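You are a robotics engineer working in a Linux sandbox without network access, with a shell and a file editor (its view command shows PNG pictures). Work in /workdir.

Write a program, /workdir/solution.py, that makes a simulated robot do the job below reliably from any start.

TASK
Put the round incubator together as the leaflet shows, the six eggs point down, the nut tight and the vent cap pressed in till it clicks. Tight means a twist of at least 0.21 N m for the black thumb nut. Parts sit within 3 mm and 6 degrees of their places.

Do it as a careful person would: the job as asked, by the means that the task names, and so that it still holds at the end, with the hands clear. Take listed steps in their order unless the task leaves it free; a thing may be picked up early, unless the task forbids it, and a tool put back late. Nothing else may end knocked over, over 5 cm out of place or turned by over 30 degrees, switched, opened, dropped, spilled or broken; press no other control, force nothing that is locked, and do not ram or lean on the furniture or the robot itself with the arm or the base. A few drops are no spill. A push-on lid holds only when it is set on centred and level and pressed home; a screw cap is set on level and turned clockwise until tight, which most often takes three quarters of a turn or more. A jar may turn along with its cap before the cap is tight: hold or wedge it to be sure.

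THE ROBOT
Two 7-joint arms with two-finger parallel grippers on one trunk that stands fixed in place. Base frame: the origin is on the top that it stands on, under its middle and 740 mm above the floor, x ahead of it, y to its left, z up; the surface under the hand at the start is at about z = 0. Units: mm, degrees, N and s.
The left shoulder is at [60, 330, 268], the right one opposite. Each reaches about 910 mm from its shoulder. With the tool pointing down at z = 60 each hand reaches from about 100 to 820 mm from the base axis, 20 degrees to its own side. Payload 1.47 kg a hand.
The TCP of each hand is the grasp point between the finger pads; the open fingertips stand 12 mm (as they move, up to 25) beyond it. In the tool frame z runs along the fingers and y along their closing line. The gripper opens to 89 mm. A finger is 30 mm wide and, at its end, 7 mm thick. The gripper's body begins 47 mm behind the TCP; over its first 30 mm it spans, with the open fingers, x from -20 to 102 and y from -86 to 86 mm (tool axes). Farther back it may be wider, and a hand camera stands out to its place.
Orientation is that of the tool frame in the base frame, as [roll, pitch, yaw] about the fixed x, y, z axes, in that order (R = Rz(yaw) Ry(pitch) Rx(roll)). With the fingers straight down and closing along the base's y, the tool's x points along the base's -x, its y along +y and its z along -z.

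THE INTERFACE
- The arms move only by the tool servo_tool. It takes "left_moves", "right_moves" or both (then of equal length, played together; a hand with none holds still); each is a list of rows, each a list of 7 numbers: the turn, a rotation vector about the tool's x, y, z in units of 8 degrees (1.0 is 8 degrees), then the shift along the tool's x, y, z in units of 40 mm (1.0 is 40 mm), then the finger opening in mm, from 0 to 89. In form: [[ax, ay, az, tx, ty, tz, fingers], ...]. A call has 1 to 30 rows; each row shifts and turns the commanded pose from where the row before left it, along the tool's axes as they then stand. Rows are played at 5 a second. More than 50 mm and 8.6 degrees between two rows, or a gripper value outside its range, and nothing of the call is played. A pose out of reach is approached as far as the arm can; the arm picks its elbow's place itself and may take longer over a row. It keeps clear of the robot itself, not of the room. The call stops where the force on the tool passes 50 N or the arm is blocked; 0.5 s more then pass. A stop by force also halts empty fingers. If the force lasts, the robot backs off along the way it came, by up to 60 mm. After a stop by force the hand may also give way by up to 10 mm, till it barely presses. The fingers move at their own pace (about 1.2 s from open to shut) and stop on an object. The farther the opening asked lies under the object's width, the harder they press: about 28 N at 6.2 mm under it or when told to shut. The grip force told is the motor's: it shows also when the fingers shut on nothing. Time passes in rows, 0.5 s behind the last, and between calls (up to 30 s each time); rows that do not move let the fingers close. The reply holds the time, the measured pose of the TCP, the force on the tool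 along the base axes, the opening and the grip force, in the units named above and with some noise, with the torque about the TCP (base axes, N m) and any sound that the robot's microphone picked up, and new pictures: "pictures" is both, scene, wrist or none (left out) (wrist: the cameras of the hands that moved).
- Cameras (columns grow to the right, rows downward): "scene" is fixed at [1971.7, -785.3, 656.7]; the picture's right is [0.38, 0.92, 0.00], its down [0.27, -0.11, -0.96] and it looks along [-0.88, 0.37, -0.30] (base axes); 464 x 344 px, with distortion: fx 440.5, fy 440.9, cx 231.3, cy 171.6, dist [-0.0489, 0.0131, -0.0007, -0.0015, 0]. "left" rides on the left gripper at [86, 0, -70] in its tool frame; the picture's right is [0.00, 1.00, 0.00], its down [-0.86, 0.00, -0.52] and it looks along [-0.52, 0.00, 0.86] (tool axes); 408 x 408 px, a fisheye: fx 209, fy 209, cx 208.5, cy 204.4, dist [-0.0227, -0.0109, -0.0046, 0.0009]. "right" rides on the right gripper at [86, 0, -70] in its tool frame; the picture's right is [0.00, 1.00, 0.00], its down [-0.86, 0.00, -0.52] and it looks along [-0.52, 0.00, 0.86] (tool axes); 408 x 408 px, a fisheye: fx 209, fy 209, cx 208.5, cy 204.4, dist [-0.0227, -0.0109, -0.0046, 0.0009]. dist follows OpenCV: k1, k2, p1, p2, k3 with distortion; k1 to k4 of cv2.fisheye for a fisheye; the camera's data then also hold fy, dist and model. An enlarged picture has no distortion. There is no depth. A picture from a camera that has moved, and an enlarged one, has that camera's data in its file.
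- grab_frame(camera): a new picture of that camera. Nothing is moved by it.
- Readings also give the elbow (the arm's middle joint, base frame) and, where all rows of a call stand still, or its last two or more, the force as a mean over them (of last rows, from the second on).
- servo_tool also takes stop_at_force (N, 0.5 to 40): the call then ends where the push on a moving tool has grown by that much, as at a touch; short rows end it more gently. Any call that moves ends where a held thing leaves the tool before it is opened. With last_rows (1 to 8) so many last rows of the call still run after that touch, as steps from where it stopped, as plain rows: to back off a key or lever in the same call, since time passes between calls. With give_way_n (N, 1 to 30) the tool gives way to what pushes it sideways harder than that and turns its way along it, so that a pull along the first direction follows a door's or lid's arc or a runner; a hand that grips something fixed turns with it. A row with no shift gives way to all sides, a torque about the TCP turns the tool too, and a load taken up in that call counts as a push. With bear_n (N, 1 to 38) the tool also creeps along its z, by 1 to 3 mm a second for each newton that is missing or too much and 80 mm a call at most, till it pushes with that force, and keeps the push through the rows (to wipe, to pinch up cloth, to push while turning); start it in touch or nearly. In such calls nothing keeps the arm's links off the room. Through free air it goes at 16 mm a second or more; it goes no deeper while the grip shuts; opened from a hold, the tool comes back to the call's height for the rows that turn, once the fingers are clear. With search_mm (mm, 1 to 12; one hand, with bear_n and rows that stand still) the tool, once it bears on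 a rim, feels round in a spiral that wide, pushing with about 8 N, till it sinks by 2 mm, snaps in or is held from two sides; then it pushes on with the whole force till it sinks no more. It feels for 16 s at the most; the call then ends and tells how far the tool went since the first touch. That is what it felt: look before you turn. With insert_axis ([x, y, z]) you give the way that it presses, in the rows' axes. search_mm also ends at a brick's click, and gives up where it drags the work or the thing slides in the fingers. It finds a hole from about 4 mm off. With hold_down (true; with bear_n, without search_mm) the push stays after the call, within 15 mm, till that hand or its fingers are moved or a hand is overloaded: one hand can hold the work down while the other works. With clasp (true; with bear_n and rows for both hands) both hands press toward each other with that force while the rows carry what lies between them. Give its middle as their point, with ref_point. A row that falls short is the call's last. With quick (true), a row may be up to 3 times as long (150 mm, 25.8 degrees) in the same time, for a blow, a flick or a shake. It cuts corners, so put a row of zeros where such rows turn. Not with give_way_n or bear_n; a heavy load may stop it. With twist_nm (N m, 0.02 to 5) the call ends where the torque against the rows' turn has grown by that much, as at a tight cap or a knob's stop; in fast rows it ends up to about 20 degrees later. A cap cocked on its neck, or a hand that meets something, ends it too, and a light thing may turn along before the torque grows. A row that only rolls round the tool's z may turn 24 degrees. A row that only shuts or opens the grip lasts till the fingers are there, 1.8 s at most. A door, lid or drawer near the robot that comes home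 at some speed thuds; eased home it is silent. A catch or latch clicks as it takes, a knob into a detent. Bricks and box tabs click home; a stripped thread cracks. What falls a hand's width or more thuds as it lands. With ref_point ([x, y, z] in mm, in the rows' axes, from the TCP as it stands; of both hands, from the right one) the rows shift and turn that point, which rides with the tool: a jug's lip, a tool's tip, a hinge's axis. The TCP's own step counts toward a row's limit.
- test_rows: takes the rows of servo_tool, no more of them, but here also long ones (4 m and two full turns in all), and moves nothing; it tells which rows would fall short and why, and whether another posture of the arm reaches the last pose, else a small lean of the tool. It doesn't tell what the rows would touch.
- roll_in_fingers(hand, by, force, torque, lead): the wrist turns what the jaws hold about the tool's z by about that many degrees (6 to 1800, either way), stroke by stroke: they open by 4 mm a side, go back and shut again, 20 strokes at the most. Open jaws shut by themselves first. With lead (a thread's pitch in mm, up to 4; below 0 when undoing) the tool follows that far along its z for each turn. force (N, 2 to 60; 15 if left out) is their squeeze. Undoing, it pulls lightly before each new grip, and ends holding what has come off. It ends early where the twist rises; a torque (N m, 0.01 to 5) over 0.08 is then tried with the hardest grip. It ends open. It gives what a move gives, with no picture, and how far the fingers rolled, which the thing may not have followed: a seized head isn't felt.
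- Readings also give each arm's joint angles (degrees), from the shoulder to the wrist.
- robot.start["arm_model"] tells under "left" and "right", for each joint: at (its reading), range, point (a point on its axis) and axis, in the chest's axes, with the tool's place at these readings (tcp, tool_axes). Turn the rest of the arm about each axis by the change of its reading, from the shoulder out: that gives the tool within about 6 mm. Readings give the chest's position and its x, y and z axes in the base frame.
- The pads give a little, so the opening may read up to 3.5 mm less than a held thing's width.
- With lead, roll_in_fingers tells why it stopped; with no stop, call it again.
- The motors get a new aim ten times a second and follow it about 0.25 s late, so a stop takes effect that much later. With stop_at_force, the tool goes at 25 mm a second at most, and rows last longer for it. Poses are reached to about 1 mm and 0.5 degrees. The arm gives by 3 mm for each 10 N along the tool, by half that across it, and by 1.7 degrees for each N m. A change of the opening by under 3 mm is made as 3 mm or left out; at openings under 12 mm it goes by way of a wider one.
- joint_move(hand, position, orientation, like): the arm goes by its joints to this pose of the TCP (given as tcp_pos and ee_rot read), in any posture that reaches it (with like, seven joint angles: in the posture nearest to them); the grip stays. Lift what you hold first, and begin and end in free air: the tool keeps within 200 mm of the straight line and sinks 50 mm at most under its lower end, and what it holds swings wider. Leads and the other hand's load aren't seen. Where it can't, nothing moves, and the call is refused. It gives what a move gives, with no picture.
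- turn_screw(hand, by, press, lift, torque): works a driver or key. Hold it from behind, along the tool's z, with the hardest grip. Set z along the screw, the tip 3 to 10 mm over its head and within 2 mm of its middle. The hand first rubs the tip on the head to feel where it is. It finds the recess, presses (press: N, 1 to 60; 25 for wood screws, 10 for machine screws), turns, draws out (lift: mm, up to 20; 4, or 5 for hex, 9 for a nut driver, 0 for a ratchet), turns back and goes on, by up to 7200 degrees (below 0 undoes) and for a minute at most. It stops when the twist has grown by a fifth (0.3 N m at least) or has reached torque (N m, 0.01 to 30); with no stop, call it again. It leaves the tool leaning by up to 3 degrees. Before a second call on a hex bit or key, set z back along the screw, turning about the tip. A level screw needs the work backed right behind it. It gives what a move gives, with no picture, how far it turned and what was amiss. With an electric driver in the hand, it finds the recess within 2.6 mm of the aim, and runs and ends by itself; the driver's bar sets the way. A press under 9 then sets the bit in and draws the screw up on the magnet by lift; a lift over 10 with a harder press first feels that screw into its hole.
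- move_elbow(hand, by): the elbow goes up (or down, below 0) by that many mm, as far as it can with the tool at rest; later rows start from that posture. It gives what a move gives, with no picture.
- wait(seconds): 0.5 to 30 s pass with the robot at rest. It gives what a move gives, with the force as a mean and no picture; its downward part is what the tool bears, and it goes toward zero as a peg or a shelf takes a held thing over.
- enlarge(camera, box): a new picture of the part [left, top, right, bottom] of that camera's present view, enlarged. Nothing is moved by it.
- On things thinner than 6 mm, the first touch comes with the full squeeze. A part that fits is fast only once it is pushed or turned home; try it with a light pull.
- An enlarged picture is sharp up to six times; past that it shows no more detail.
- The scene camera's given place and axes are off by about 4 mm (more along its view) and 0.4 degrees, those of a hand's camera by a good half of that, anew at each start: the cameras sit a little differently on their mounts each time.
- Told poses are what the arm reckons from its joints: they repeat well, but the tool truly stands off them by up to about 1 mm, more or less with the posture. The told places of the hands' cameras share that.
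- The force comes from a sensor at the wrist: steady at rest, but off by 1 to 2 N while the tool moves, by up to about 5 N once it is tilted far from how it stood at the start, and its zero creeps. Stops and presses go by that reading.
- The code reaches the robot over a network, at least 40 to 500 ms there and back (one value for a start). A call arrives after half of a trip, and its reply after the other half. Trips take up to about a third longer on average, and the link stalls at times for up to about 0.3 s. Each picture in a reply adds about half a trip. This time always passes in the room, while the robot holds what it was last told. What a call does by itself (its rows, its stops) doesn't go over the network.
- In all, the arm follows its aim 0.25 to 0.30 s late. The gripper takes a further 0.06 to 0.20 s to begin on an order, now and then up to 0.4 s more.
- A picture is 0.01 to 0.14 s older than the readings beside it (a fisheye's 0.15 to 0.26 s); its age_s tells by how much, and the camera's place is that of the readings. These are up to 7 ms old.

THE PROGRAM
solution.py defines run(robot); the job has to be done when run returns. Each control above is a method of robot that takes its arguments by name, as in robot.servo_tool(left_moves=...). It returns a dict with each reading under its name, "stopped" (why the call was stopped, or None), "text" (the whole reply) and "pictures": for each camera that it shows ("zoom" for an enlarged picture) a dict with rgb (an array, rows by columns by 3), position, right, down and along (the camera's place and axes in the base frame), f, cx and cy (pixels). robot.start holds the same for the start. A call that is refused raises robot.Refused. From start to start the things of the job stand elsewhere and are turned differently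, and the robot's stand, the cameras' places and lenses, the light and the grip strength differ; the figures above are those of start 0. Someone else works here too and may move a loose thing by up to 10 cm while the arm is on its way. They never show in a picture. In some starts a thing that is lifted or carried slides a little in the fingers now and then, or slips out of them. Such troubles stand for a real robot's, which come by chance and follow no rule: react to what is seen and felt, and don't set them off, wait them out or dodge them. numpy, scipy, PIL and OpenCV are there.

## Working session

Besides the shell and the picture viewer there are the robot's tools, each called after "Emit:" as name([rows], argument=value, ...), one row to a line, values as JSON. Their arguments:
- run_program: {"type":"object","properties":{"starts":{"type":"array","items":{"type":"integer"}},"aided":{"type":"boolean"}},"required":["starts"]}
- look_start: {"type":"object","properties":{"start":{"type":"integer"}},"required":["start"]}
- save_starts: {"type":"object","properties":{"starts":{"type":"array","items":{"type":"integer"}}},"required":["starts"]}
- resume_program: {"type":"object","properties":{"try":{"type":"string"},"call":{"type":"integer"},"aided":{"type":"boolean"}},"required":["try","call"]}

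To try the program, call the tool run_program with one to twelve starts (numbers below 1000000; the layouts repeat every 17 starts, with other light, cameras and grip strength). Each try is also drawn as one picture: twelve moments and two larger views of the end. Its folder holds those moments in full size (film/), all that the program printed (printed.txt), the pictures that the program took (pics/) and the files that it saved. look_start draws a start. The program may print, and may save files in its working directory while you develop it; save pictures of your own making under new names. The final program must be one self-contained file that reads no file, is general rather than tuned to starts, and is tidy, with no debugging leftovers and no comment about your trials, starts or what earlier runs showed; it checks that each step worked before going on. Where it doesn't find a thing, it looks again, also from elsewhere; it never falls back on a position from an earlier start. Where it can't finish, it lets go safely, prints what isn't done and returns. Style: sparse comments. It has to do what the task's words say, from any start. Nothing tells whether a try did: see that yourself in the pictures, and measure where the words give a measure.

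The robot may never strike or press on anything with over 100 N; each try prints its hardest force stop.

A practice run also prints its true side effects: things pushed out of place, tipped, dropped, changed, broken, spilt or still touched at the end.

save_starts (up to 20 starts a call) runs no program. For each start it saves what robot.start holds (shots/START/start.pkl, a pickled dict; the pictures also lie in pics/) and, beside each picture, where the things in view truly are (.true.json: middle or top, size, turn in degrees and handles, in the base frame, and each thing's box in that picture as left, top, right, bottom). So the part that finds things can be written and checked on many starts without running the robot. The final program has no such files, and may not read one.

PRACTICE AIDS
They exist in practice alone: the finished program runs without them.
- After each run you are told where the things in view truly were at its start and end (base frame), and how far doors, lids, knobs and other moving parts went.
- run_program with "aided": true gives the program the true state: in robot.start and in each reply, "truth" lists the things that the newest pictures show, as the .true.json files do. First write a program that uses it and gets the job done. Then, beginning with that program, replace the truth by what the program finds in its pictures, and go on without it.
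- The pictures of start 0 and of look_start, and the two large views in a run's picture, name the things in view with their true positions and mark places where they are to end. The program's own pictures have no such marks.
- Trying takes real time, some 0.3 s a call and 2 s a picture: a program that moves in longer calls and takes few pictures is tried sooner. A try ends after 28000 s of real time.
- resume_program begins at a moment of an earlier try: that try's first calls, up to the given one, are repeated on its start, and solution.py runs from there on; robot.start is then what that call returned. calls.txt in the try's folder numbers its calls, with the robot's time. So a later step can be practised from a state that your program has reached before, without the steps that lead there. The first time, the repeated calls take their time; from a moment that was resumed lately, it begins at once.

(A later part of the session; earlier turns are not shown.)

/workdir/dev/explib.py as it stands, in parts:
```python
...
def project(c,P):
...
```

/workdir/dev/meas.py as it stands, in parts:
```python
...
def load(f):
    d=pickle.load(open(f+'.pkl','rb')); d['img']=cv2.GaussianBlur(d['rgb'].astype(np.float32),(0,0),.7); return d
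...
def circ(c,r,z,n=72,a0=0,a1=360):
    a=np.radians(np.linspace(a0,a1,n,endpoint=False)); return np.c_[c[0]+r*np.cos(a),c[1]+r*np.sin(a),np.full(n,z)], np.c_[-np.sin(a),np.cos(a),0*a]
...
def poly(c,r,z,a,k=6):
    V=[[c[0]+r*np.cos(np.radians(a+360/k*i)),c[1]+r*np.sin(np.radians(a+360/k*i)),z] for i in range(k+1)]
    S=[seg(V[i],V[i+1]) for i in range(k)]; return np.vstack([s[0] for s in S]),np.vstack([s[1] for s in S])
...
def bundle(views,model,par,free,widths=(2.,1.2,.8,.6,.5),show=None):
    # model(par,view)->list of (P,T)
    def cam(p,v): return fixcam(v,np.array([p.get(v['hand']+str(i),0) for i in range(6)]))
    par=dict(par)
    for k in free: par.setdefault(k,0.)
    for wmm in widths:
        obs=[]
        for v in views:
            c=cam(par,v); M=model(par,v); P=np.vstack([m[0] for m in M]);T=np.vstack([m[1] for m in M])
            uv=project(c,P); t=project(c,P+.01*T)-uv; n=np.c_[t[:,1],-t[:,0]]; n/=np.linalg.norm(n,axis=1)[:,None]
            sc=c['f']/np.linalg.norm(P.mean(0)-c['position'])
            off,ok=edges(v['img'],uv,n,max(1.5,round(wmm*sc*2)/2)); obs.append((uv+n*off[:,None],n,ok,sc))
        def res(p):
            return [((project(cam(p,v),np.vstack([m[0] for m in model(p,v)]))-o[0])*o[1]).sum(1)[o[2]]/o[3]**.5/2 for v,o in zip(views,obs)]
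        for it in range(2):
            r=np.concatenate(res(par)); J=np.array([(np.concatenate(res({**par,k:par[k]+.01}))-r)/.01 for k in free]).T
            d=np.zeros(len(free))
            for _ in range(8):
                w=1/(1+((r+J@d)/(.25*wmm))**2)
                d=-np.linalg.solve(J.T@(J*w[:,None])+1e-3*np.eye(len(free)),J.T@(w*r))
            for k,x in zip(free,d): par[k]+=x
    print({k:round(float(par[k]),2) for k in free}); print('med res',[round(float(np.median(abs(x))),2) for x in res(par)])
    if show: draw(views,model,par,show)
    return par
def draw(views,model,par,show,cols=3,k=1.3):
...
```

View /tmp/m2.png

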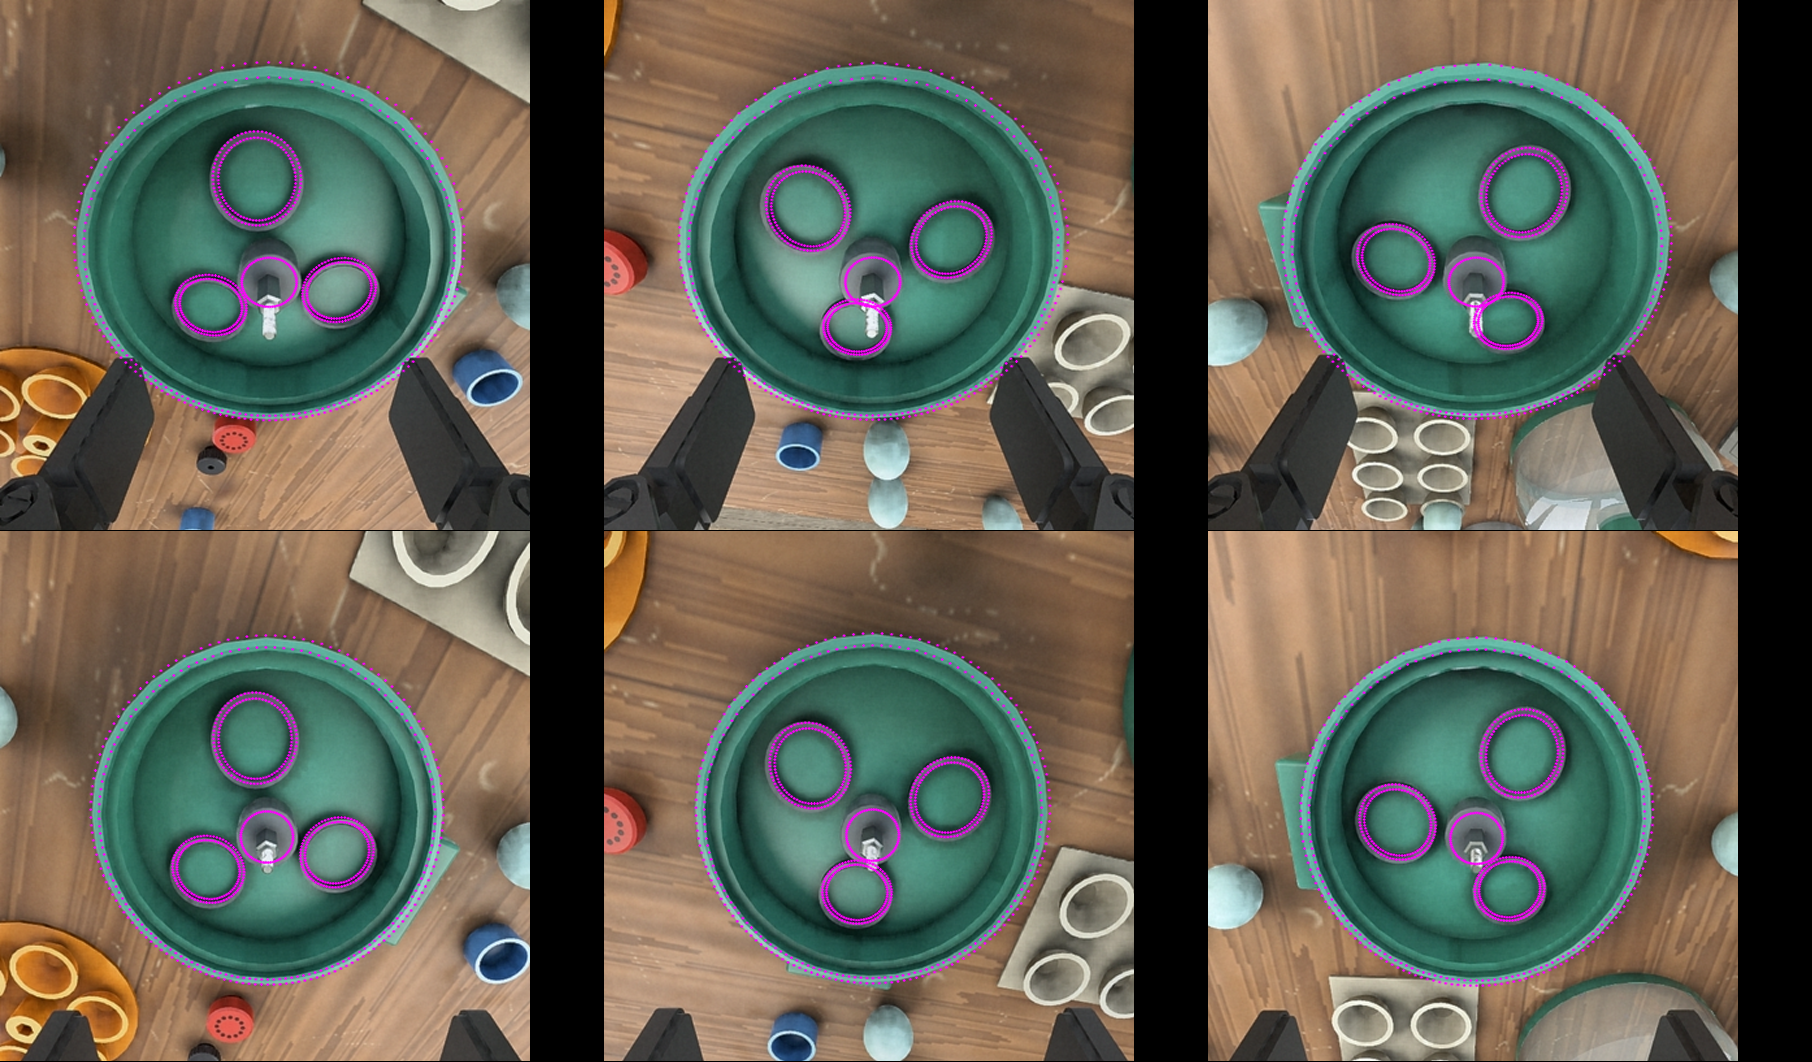

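```bash
cd /workdir/dev; cat > m2.py <<'E'
from meas import *
D='/workdir/runs/006_start4/'
def ld(n): return [load(D+f'{n}_{i}') for i in range(4)]
L=['left%d'%i for i in range(6)]; Rr=['right%d'%i for i in range(6)]
par=pickle.load(open('/tmp/par1.pkl','rb'))
par.update(bx=430,by=45,bro=99.5,bri=95.5,bz=58,hr=16,hz=42,ba=90,rr=52,rro=25.5,rri=22.5,rz=16,
 hxr=5.8,hxz=70,hxa=0,tz=92,tr=2.3,
 cx=598,cy=79,cr=18,cz=26,cr2=20,cz2=24,nx=659,ny=75,nr=3,nz=18,nr2=14,dx=210,dy=-98,dro=21,dri=15,dz=95,
 kx=657,ky=-79,kr=13,kz=34,kh=6.2,kha=-5,ka=-5,kcr=56,kro=25.5,kri=22,kcz=25)
def model(p,v):
    n=v['name'].split('_')[0]
    if n=='pot': return [circ((p['px'],p['py']),p['pro'],p['pz']),circ((p['px'],p['py']),p['pri'],p['pz'])]
    if n in('base','baseH','baseR','shaft'):
        c=(p['bx'],p['by']); M=[circ(c,p['hr'],p['hz'])]
        if n!='shaft': M+=[circ(c,p['bro'],p['bz'],144),circ(c,p['bri'],p['bz'],144)]
        else: M+=[poly(c,p['hxr'],p['hxz'],p['hxa']),circ(c,p['tr'],p['tz'],24)]
        for k in range(3):
            a=np.radians(p['ba']+120*k); q=(c[0]+p['rr']*np.cos(a),c[1]+p['rr']*np.sin(a)); M+=[circ(q,p['rro'],p['rz']),circ(q,p['rri'],p['rz'])]
        return M
    if n=='cap': return [circ((p['cx'],p['cy']),p['cr'],p['cz']),circ((p['cx'],p['cy']),p['cr2'],p['cz2'])]
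    if n=='nut': return [circ((p['nx'],p['ny']),p['nr'],p['nz'],24),circ((p['nx'],p['ny']),p['nr2'],p['nz'])]
    if n=='collar': return [circ((p['dx'],p['dy']),p['dro'],p['dz']),circ((p['dx'],p['dy']),p['dri'],p['dz'])]
    if n in('car','hub'):
        c=(p['kx'],p['ky']); M=[circ(c,p['kr'],p['kz']),poly(c,p['kh'],p['kz'],p['kha'])]
        if n=='car':
          for k in range(6):
            a=np.radians(p['ka']+60*k); q=(c[0]+p['kcr']*np.cos(a),c[1]+p['kcr']*np.sin(a)); M+=[circ(q,p['kro'],p['kcz']),circ(q,p['kri'],p['kcz'])]
        return M
if __name__=='__main__':
    par=bundle(ld('base')+ld('baseH')+ld('pot'),model,par,L+'px py pri pro pz bx by bro bri bz hr hz ba rr rro rri rz'.split(),widths=(2,1.5,1.5,1,1,1))
    par=bundle(ld('baseR'),model,par,Rr[:3],widths=(4,3,2,1.5,1.5,1,1,1))
    par=bundle(ld('baseR'),model,par,Rr+['bx','by'],widths=(2,1.5,1.5,1,1,1))
    pickle.dump(par,open('/tmp/par2.pkl','wb'))
    draw([ld(n)[1] for n in 'shaft cap nut collar car hub'.split()],model,par,'/tmp/m.png')
E
python3 m2.py
```

```text
{'left0': 12.32, 'left1': 0.32, 'left2': 6.97, 'left3': 0.05, 'left4': -4.8, 'left5': 8.01, 'px': 457.09, 'py': 252.89, 'pri': 17.91, 'pro': 20.99, 'pz': 20.76, 'bx': 430.54, 'by': 45.42, 'bro': 100.14, 'bri': 94.89, 'bz': 51.7, 'hr': 18.72, 'hz': 36.96, 'ba': 80.66, 'rr': 52.08, 'rro': 26.09, 'rri': 21.86, 'rz': 16.49}
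med res [0.16, 0.15, 0.16, 0.16, 0.11, 0.13, 0.14, 0.14, 0.06, 0.12, 0.1, 0.04]
{'right0': 0.21, 'right1': 1.58, 'right2': -1.25}
med res [0.36, 0.36, 0.37, 0.33]
{'right0': -2.21, 'right1': 6.88, 'right2': 0.57, 'right3': 1.22, 'right4': 0.22, 'right5': 1.78, 'bx': 430.11, 'by': 44.46}
med res [0.28, 0.31, 0.29, 0.27]
```

View /tmp/m.png

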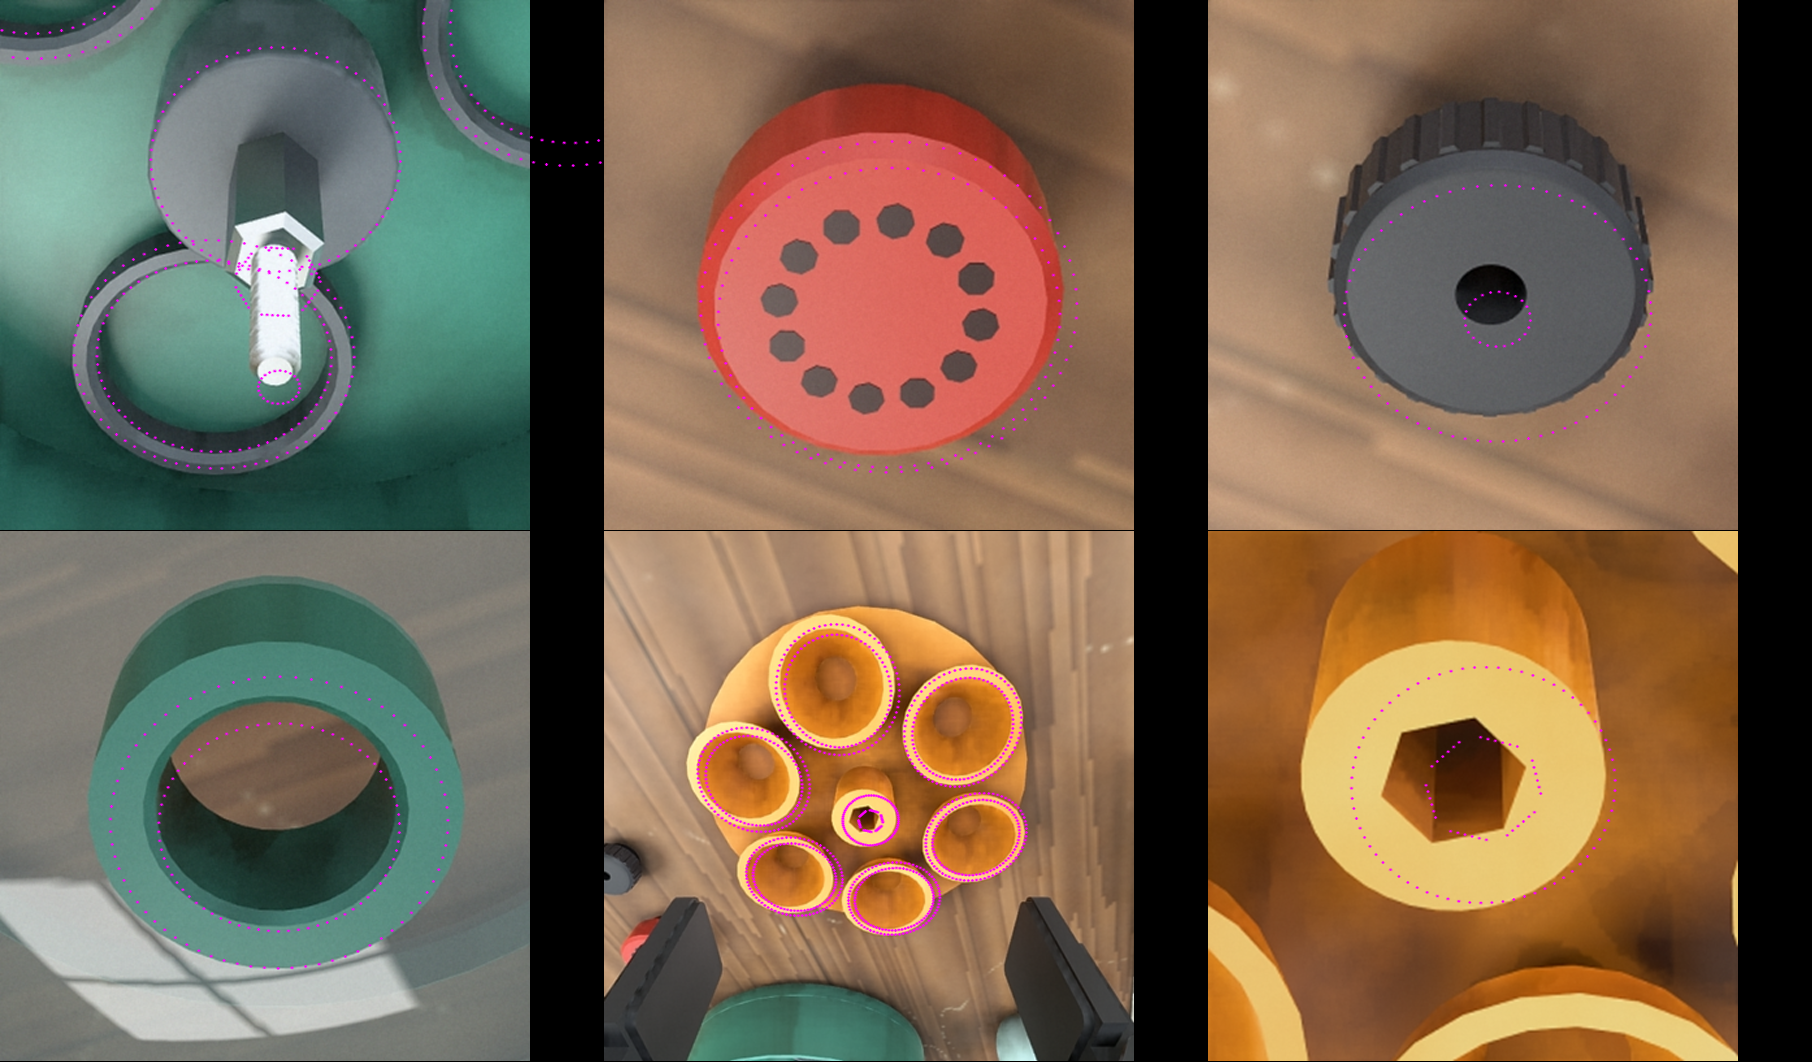

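```bash
cd /workdir/dev; python3 - <<'E'
s=open('meas.py').read()
s=s.replace("d=-np.linalg.solve(J.T@(J*w[:,None])+1e-3*np.eye(len(free)),J.T@(w*r))",
"""pw=np.array([(.3 if k[-1] in '012' else 30) if k[:-1] in('left','right','scene') else 0 for k in free]); x0=np.array([par[k] for k in free])
                d=-np.linalg.solve(J.T@(J*w[:,None])+np.diag(pw+1e-3),J.T@(w*r)+pw*x0)""")
open('meas.py','w').write(s)
s=open('m2.py').read()
s=s[:s.index("if __name__")]+'''
if __name__=='__main__':
    par.update(hr=18.5,dro=24,dri=17,kr=15,kh=7.3,hxr=7,hxz=68,tr=2,bz=56,hz=41,rz=19,nr2=13.5)
    par=bundle(ld('base')+ld('baseH')+ld('pot'),model,par,L+'px py pri pro bx by bro bri bz hr hz ba rr rro rri rz'.split(),widths=(2,1.5,1.5,1,1,1))
    par=bundle(ld('cap'),model,par,'cx cy cr cz cr2 cz2'.split(),widths=(2,1.5,1,1,.6))
    par=bundle(ld('nut'),model,par,'nx ny nr nz nr2'.split(),widths=(2,1.5,1,1,.6))
    par=bundle(ld('collar'),model,par,'dx dy dro dri dz'.split(),widths=(3,2,1.5,1,1,.6))
    par=bundle(ld('shaft'),model,par,'hxr hxz hxa tz tr hr hz rro rri rz'.split(),widths=(2,1.5,1,1,.6))
    par=bundle(ld('baseR'),model,par,Rr[:3],widths=(4,3,2,1.5,1.5,1,1,1))
    par=bundle(ld('baseR'),model,par,Rr+['bx','by'],widths=(2,1.5,1.5,1,1,1))
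    par=bundle(ld('hub'),model,par,'kx ky kr kz kh kha'.split(),widths=(3,2,1.5,1.5,1,1,.6))
    par=bundle(ld('car'),model,par,'ka kcr kro kri kcz'.split(),widths=(2,1.5,1.5,1,1,.6))
    pickle.dump(par,open('/tmp/par2.pkl','wb'))
    draw([ld(n)[1] for n in 'shaft cap nut collar car hub'.split()],model,par,'/tmp/m.png')
'''
open('m2.py','w').write(s)
E
python3 m2.py
```

```text
{'left0': -1.18, 'left1': 1.67, 'left2': 2.72, 'left3': 0.04, 'left4': 0.04, 'left5': 0.07, 'px': 457.09, 'py': 253.03, 'pri': 17.93, 'pro': 21.02, 'bx': 430.58, 'by': 45.44, 'bro': 100.22, 'bri': 94.96, 'bz': 55.91, 'hr': 18.73, 'hz': 41.02, 'ba': 89.98, 'rr': 52.14, 'rro': 26.12, 'rri': 21.84, 'rz': 20.67}
med res [0.17, 0.15, 0.17, 0.15, 0.11, 0.12, 0.14, 0.17, 0.09, 0.12, 0.04, 0.08]
{'cx': 598.47, 'cy': 79.86, 'cr': 18.13, 'cz': 26.9, 'cr2': 19.95, 'cz2': 24.23}
med res [0.19, 0.26, 0.15, 0.08]
{'nx': 659.55, 'ny': 74.99, 'nr': 3.19, 'nz': 17.4, 'nr2': 14.84}
med res [0.31, 0.2, 0.16, 0.16]
{'dx': 210.49, 'dy': -97.98, 'dro': 23.93, 'dri': 16.91, 'dz': 95.04}
med res [0.08, 0.07, 0.21, 0.11]
{'hxr': 6.92, 'hxz': 66.05, 'hxa': -0.05, 'tz': 92.02, 'tr': 1.99, 'hr': 18.84, 'hz': 41.35, 'rro': 26.25, 'rri': 21.92, 'rz': 20.67}
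med res [0.2, 0.19, 0.22, 0.23]
{'right0': 1.2, 'right1': 3.34, 'right2': -1.22}
med res [0.35, 0.14, 0.39, 0.35]
{'right0': 1.83, 'right1': 3.46, 'right2': -0.55, 'right3': -0.08, 'right4': 0.08, 'right5': 0.03, 'bx': 429.89, 'by': 44.32}
med res [0.16, 0.14, 0.13, 0.14]
{'kx': 657.4, 'ky': -79.35, 'kr': 15.04, 'kz': 34.3, 'kh': 7.34, 'kha': -34.53}
med res [0.18, 0.06, 0.05, 0.1]
{'ka': -4.7, 'kcr': 58.07, 'kro': 25.69, 'kri': 21.0, 'kcz': 25.91}
med res [0.07, 0.07, 0.05, 0.06]
```

View /tmp/m.png

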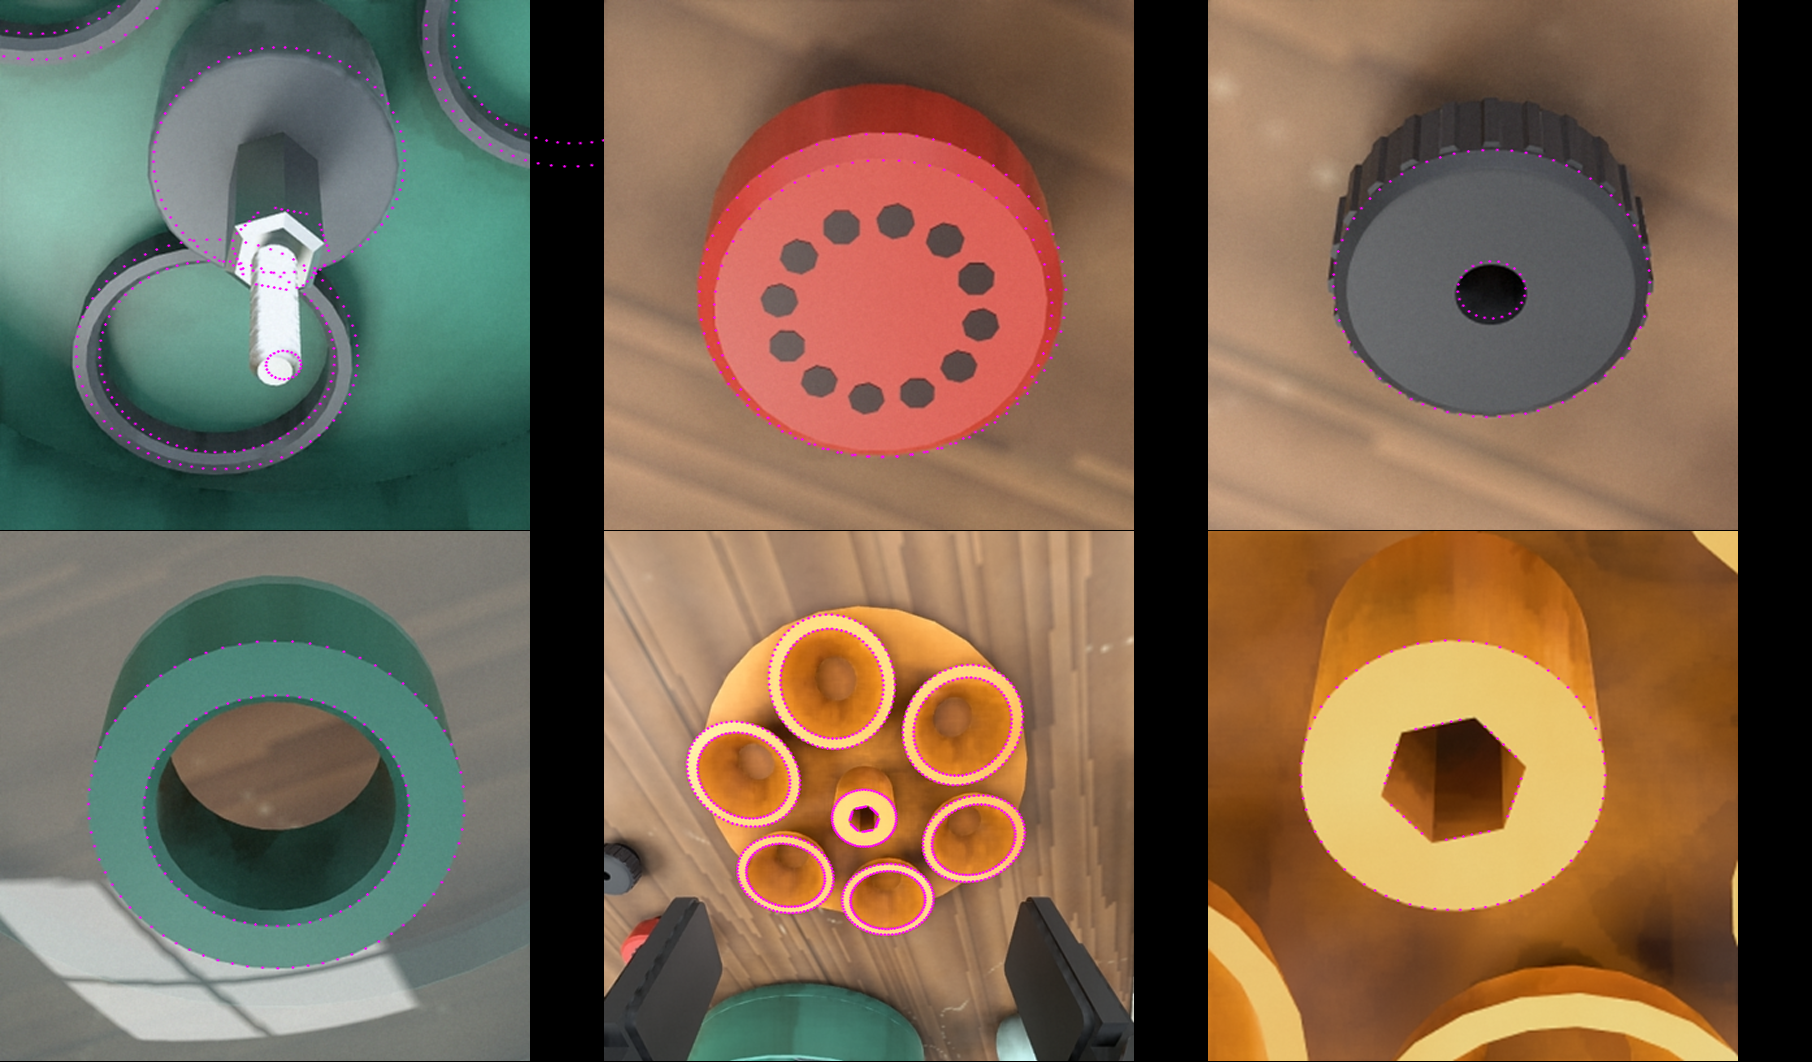

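```bash
cd /workdir/dev; cat > m3.py <<'E'
from m2 import *
par=pickle.load(open('/tmp/par2.pkl','rb'))
par.update(hxa=30,bx=430.2,by=45)
S=['scene%d'%i for i in range(6)]
VS=[load(D+n+'_s') for n in 'base car pot collar hub cap nut'.split()]
best=None
par=bundle(VS[:2],model,par,S[:3],widths=(8,6,5,4,3,2,2,1.5,1,1))
par=bundle(VS,model,par,S,widths=(4,3,2,2,1.5,1,1))
pickle.dump(par,open('/tmp/par3.pkl','wb'))
draw(VS[:6],model,par,'/tmp/m.png')
E
python3 m3.py
```

```text
{'scene0': 2.93, 'scene1': -1.69, 'scene2': -1.26}
med res [0.29, 0.07]
{'scene0': -0.68, 'scene1': -0.72, 'scene2': -3.49, 'scene3': 0.07, 'scene4': 0.28, 'scene5': 0.03}
med res [0.2, 0.06, 0.04, 0.07, 0.42, 0.48, 0.31]
```

View /tmp/m.png

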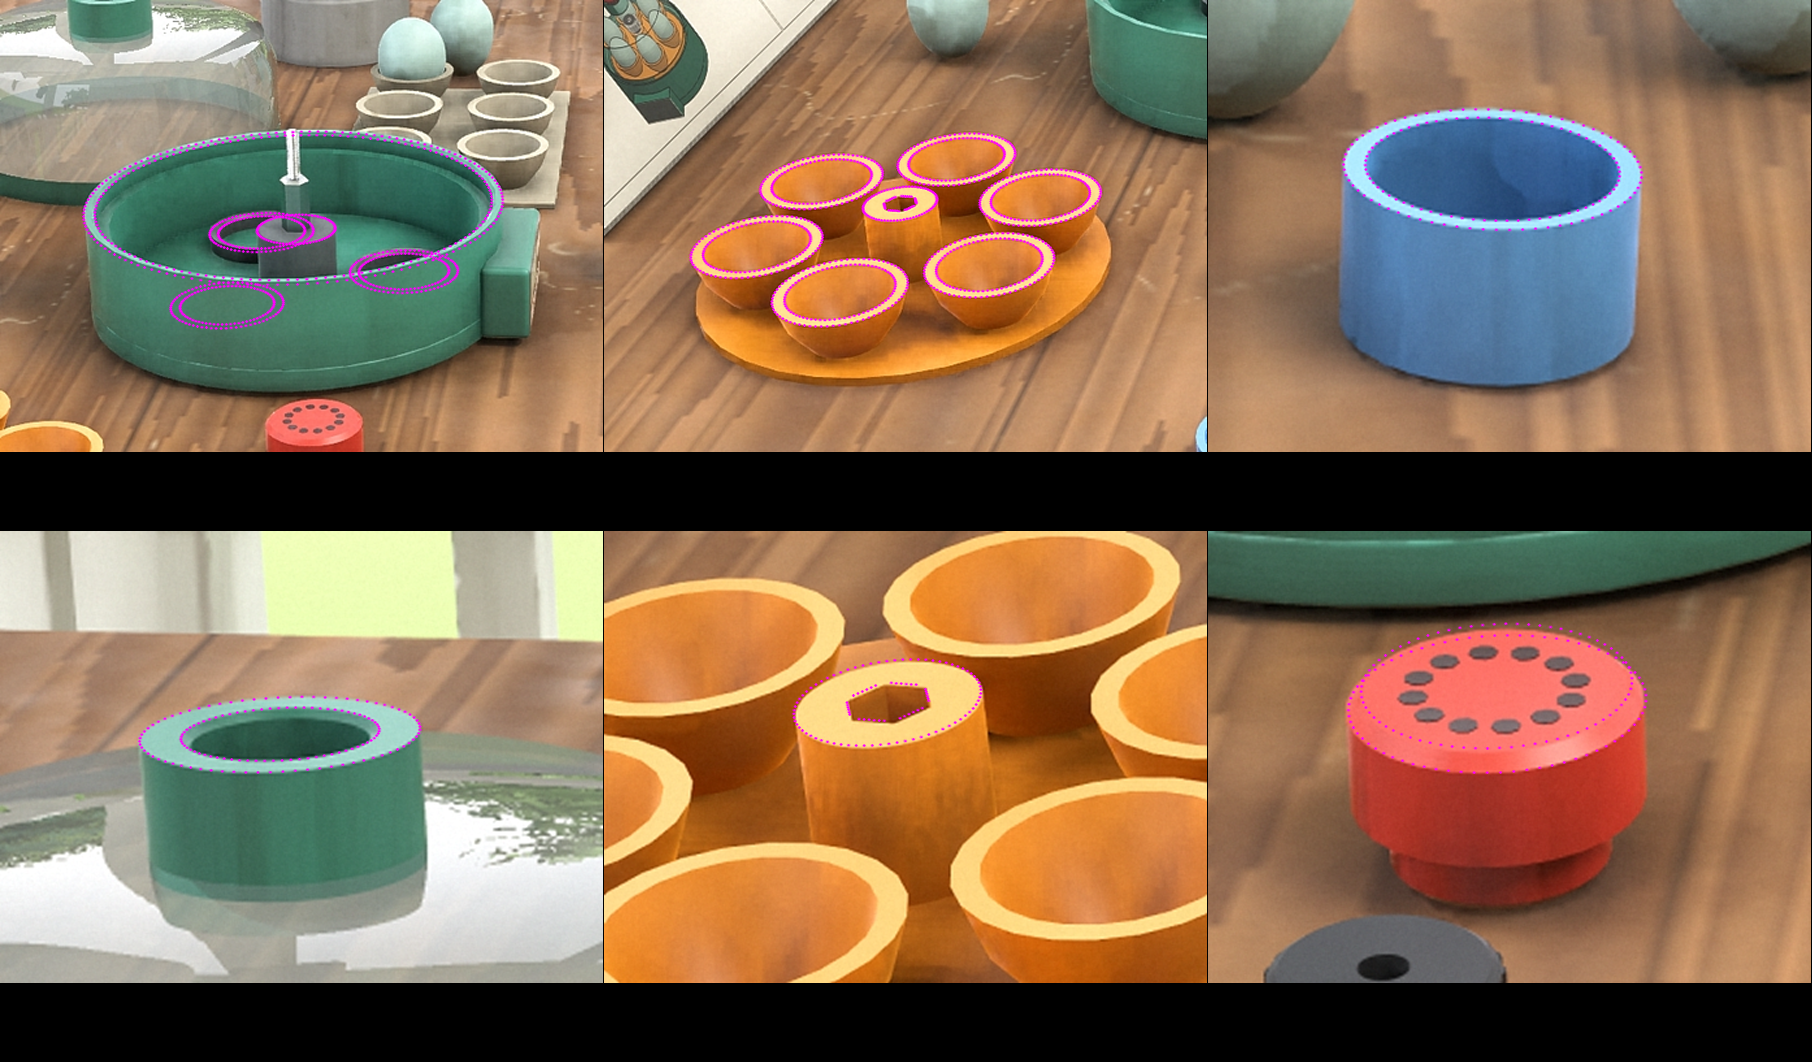

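```bash
cd /workdir/dev; cat > m4.py <<'E'
from m2 import *
from m2 import model as m0
par=pickle.load(open('/tmp/par3.pkl','rb'))
par.update(ex=356.5,ey=300.5,eR=21,ek=.12,ez0=0,ez1=55,ep=1.,
  cz=26,cz3=11,cfr=15,cz2=24,nhz=6,nfr=10,nz=18,nr2=13.5,nr3=15,nz3=16.5,dz2=73,dr0=94.5,dzb=10,fl=13,lr=89,lz=48,kd=85,kdz=4,rch=23.2,rz=21,rz2=19.5,rri=21.7)
cache={}
def eggpts(p,t,a):
    r=p['eR']*np.sin(t)**p['ep']*(1+p['ek']*np.cos(t)); z=p['ez0']+(p['ez1']-p['ez0'])*(1+np.cos(t))/2
    return np.c_[p['ex']+r*np.cos(a),p['ey']+r*np.sin(a),z]
def front(v,c): d=v['position'][:2]-np.array(c); return np.degrees(np.arctan2(d[1],d[0]))
def arc(v,c,r,z,half=70,backside=False):
    a=front(v,c)+180*backside; return circ(c,r,z,30,a-half,a+half)
def model(p,v):
    n=v['name'].split('_')[0]
    if n=='egg':
        if v['name'] not in cache:
            t,a=[x.ravel() for x in np.meshgrid(np.linspace(.001,np.pi-.001,200),np.linspace(0,2*np.pi,200))]
            uv=project(v,eggpts(p,t,a)); al=np.linspace(0,2*np.pi,90,endpoint=False); N=np.c_[np.cos(al),np.sin(al)]
            k=np.argmax(uv@N.T,0); cache[v['name']]=(t[k],a[k],-N[:,1:]*v['right']+N[:,:1]*v['down'])
        t,a,T=cache[v['name']]; return [(eggpts(p,t,a),T)]
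    if n=='cap':
        c=(p['cx'],p['cy']); return m0(p,v)+[arc(v,c,p['cr2'],p['cz3'])]+([arc(v,c,p['cfr'],0)] if v['hand']=='scene' else [])
    if n=='nut':
        c=(p['nx'],p['ny']); return m0(p,v)+[arc(v,c,p['nr3'],p['nhz']),circ(c,p['nr3'],p['nz3'])]+([arc(v,c,p['nfr'],0)] if v['hand']=='scene' else [])
    if n=='collar':
        c=(p['dx'],p['dy']); return m0(p,v)+[arc(v,c,p['dro'],p['dz2']),circ(c,p.get('dri2',15.5),p.get('dz3',93.5))]
    if n=='dome':
        c=(p['dx'],p['dy']); return [arc(v,c,p['dr0'],0),arc(v,c,p['dr0'],p['dzb'])]
    if n=='shaft':
        c=(p['bx'],p['by']); M=[poly(c,p['hxr'],p['hxz'],p['hxa']),circ(c,p['tr'],p['tz'],24),circ(c,p['hr'],p['hz'])]
        for k in range(3):
            a=np.radians(p['ba']+120*k); q=(c[0]+p['rr']*np.cos(a),c[1]+p['rr']*np.sin(a)); M+=[circ(q,p['rro'],p['rz']),circ(q,p['rch'],p['rz']),circ(q,p['rri'],p['rz2']),arc(v,q,p['rri'],p['fl'],50,True)]
        return M
    if n=='base':
        c=(p['bx'],p['by']); return m0(p,v)[:3]+[circ(c,p['lr'],p['lz'],144),arc(v,c,p['lr'],p['fl'],50,True)]
    if n=='car':
        c=(p['kx'],p['ky']); return [arc(v,c,p['kd'],p['kdz']),arc(v,c,p['kd'],0)]
    return m0(p,v)
sv=lambda n:[load(D+n+'_s')]
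for _ in range(3):
    cache.clear(); par=bundle(ld('egg')+sv('egg'),model,par,'ex ey eR ek ez0 ez1 ep'.split(),widths=(2,1.5,1))
par=bundle(ld('cap')+sv('cap'),model,par,'cx cy cr cz2 cr2 cz3 cfr'.split(),widths=(1.5,1,.6))
par=bundle(ld('nut')+sv('nut'),model,par,'nx ny nr nr2 nhz nfr nr3 nz3'.split(),widths=(1,1,.6))
par.update(dri2=15.5,dz3=93.5)
par=bundle(ld('collar')+sv('collar'),model,par,'dz2 dri2 dz3'.split(),widths=(1,.6,.6))
par=bundle(ld('shaft'),model,par,'hxr hxz hxa rro rch rri rz rz2 fl'.split(),widths=(.8,.6,.6))
par=bundle(ld('base')+sv('base'),model,par,'lr lz'.split(),widths=(2,1,1))
draw(sv('egg')+sv('cap')+sv('nut')+sv('collar')+sv('dome')+sv('car')+ld('shaft')[2:3]+ld('base')[2:3]+sv('shaft'),model,par,'/tmp/m.png')
pickle.dump(par,open('/tmp/par4.pkl','wb'))
E
python3 m4.py
```

```text
{'ex': 356.32, 'ey': 300.17, 'eR': 20.84, 'ek': 0.12, 'ez0': -1.51, 'ez1': 54.83, 'ep': 0.99}
med res [0.11, 0.08, 0.08, 0.06, 0.14]
{'ex': 356.32, 'ey': 300.17, 'eR': 20.83, 'ek': 0.11, 'ez0': -1.39, 'ez1': 54.8, 'ep': 0.98}
med res [0.1, 0.08, 0.08, 0.06, 0.14]
{'ex': 356.32, 'ey': 300.17, 'eR': 20.83, 'ek': 0.11, 'ez0': -1.49, 'ez1': 54.81, 'ep': 0.99}
med res [0.11, 0.08, 0.07, 0.06, 0.14]
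{'cx': 598.49, 'cy': 79.85, 'cr': 17.98, 'cz2': 24.22, 'cr2': 19.94, 'cz3': 10.15, 'cfr': 14.82}
med res [0.21, 0.22, 0.15, 0.06, 0.2]
{'nx': 659.49, 'ny': 75.0, 'nr': 3.33, 'nr2': 13.55, 'nhz': 7.16, 'nfr': 10.44, 'nr3': 14.87, 'nz3': 17.24}
med res [0.25, 0.2, 0.11, 0.29, 0.2]
{'dz2': 71.94, 'dri2': 15.39, 'dz3': 93.54}
med res [0.08, 0.07, 0.2, 0.12, 0.07]
{'hxr': 6.72, 'hxz': 65.37, 'hxa': 28.76, 'rro': 26.05, 'rch': 23.33, 'rri': 21.91, 'rz': 21.61, 'rz2': 19.96, 'fl': 13.44}
med res [0.44, 0.32, 0.17, 0.36]
{'lr': 88.59, 'lz': 47.89}
med res [0.19, 0.27, 0.24, 0.29, 0.19]
```

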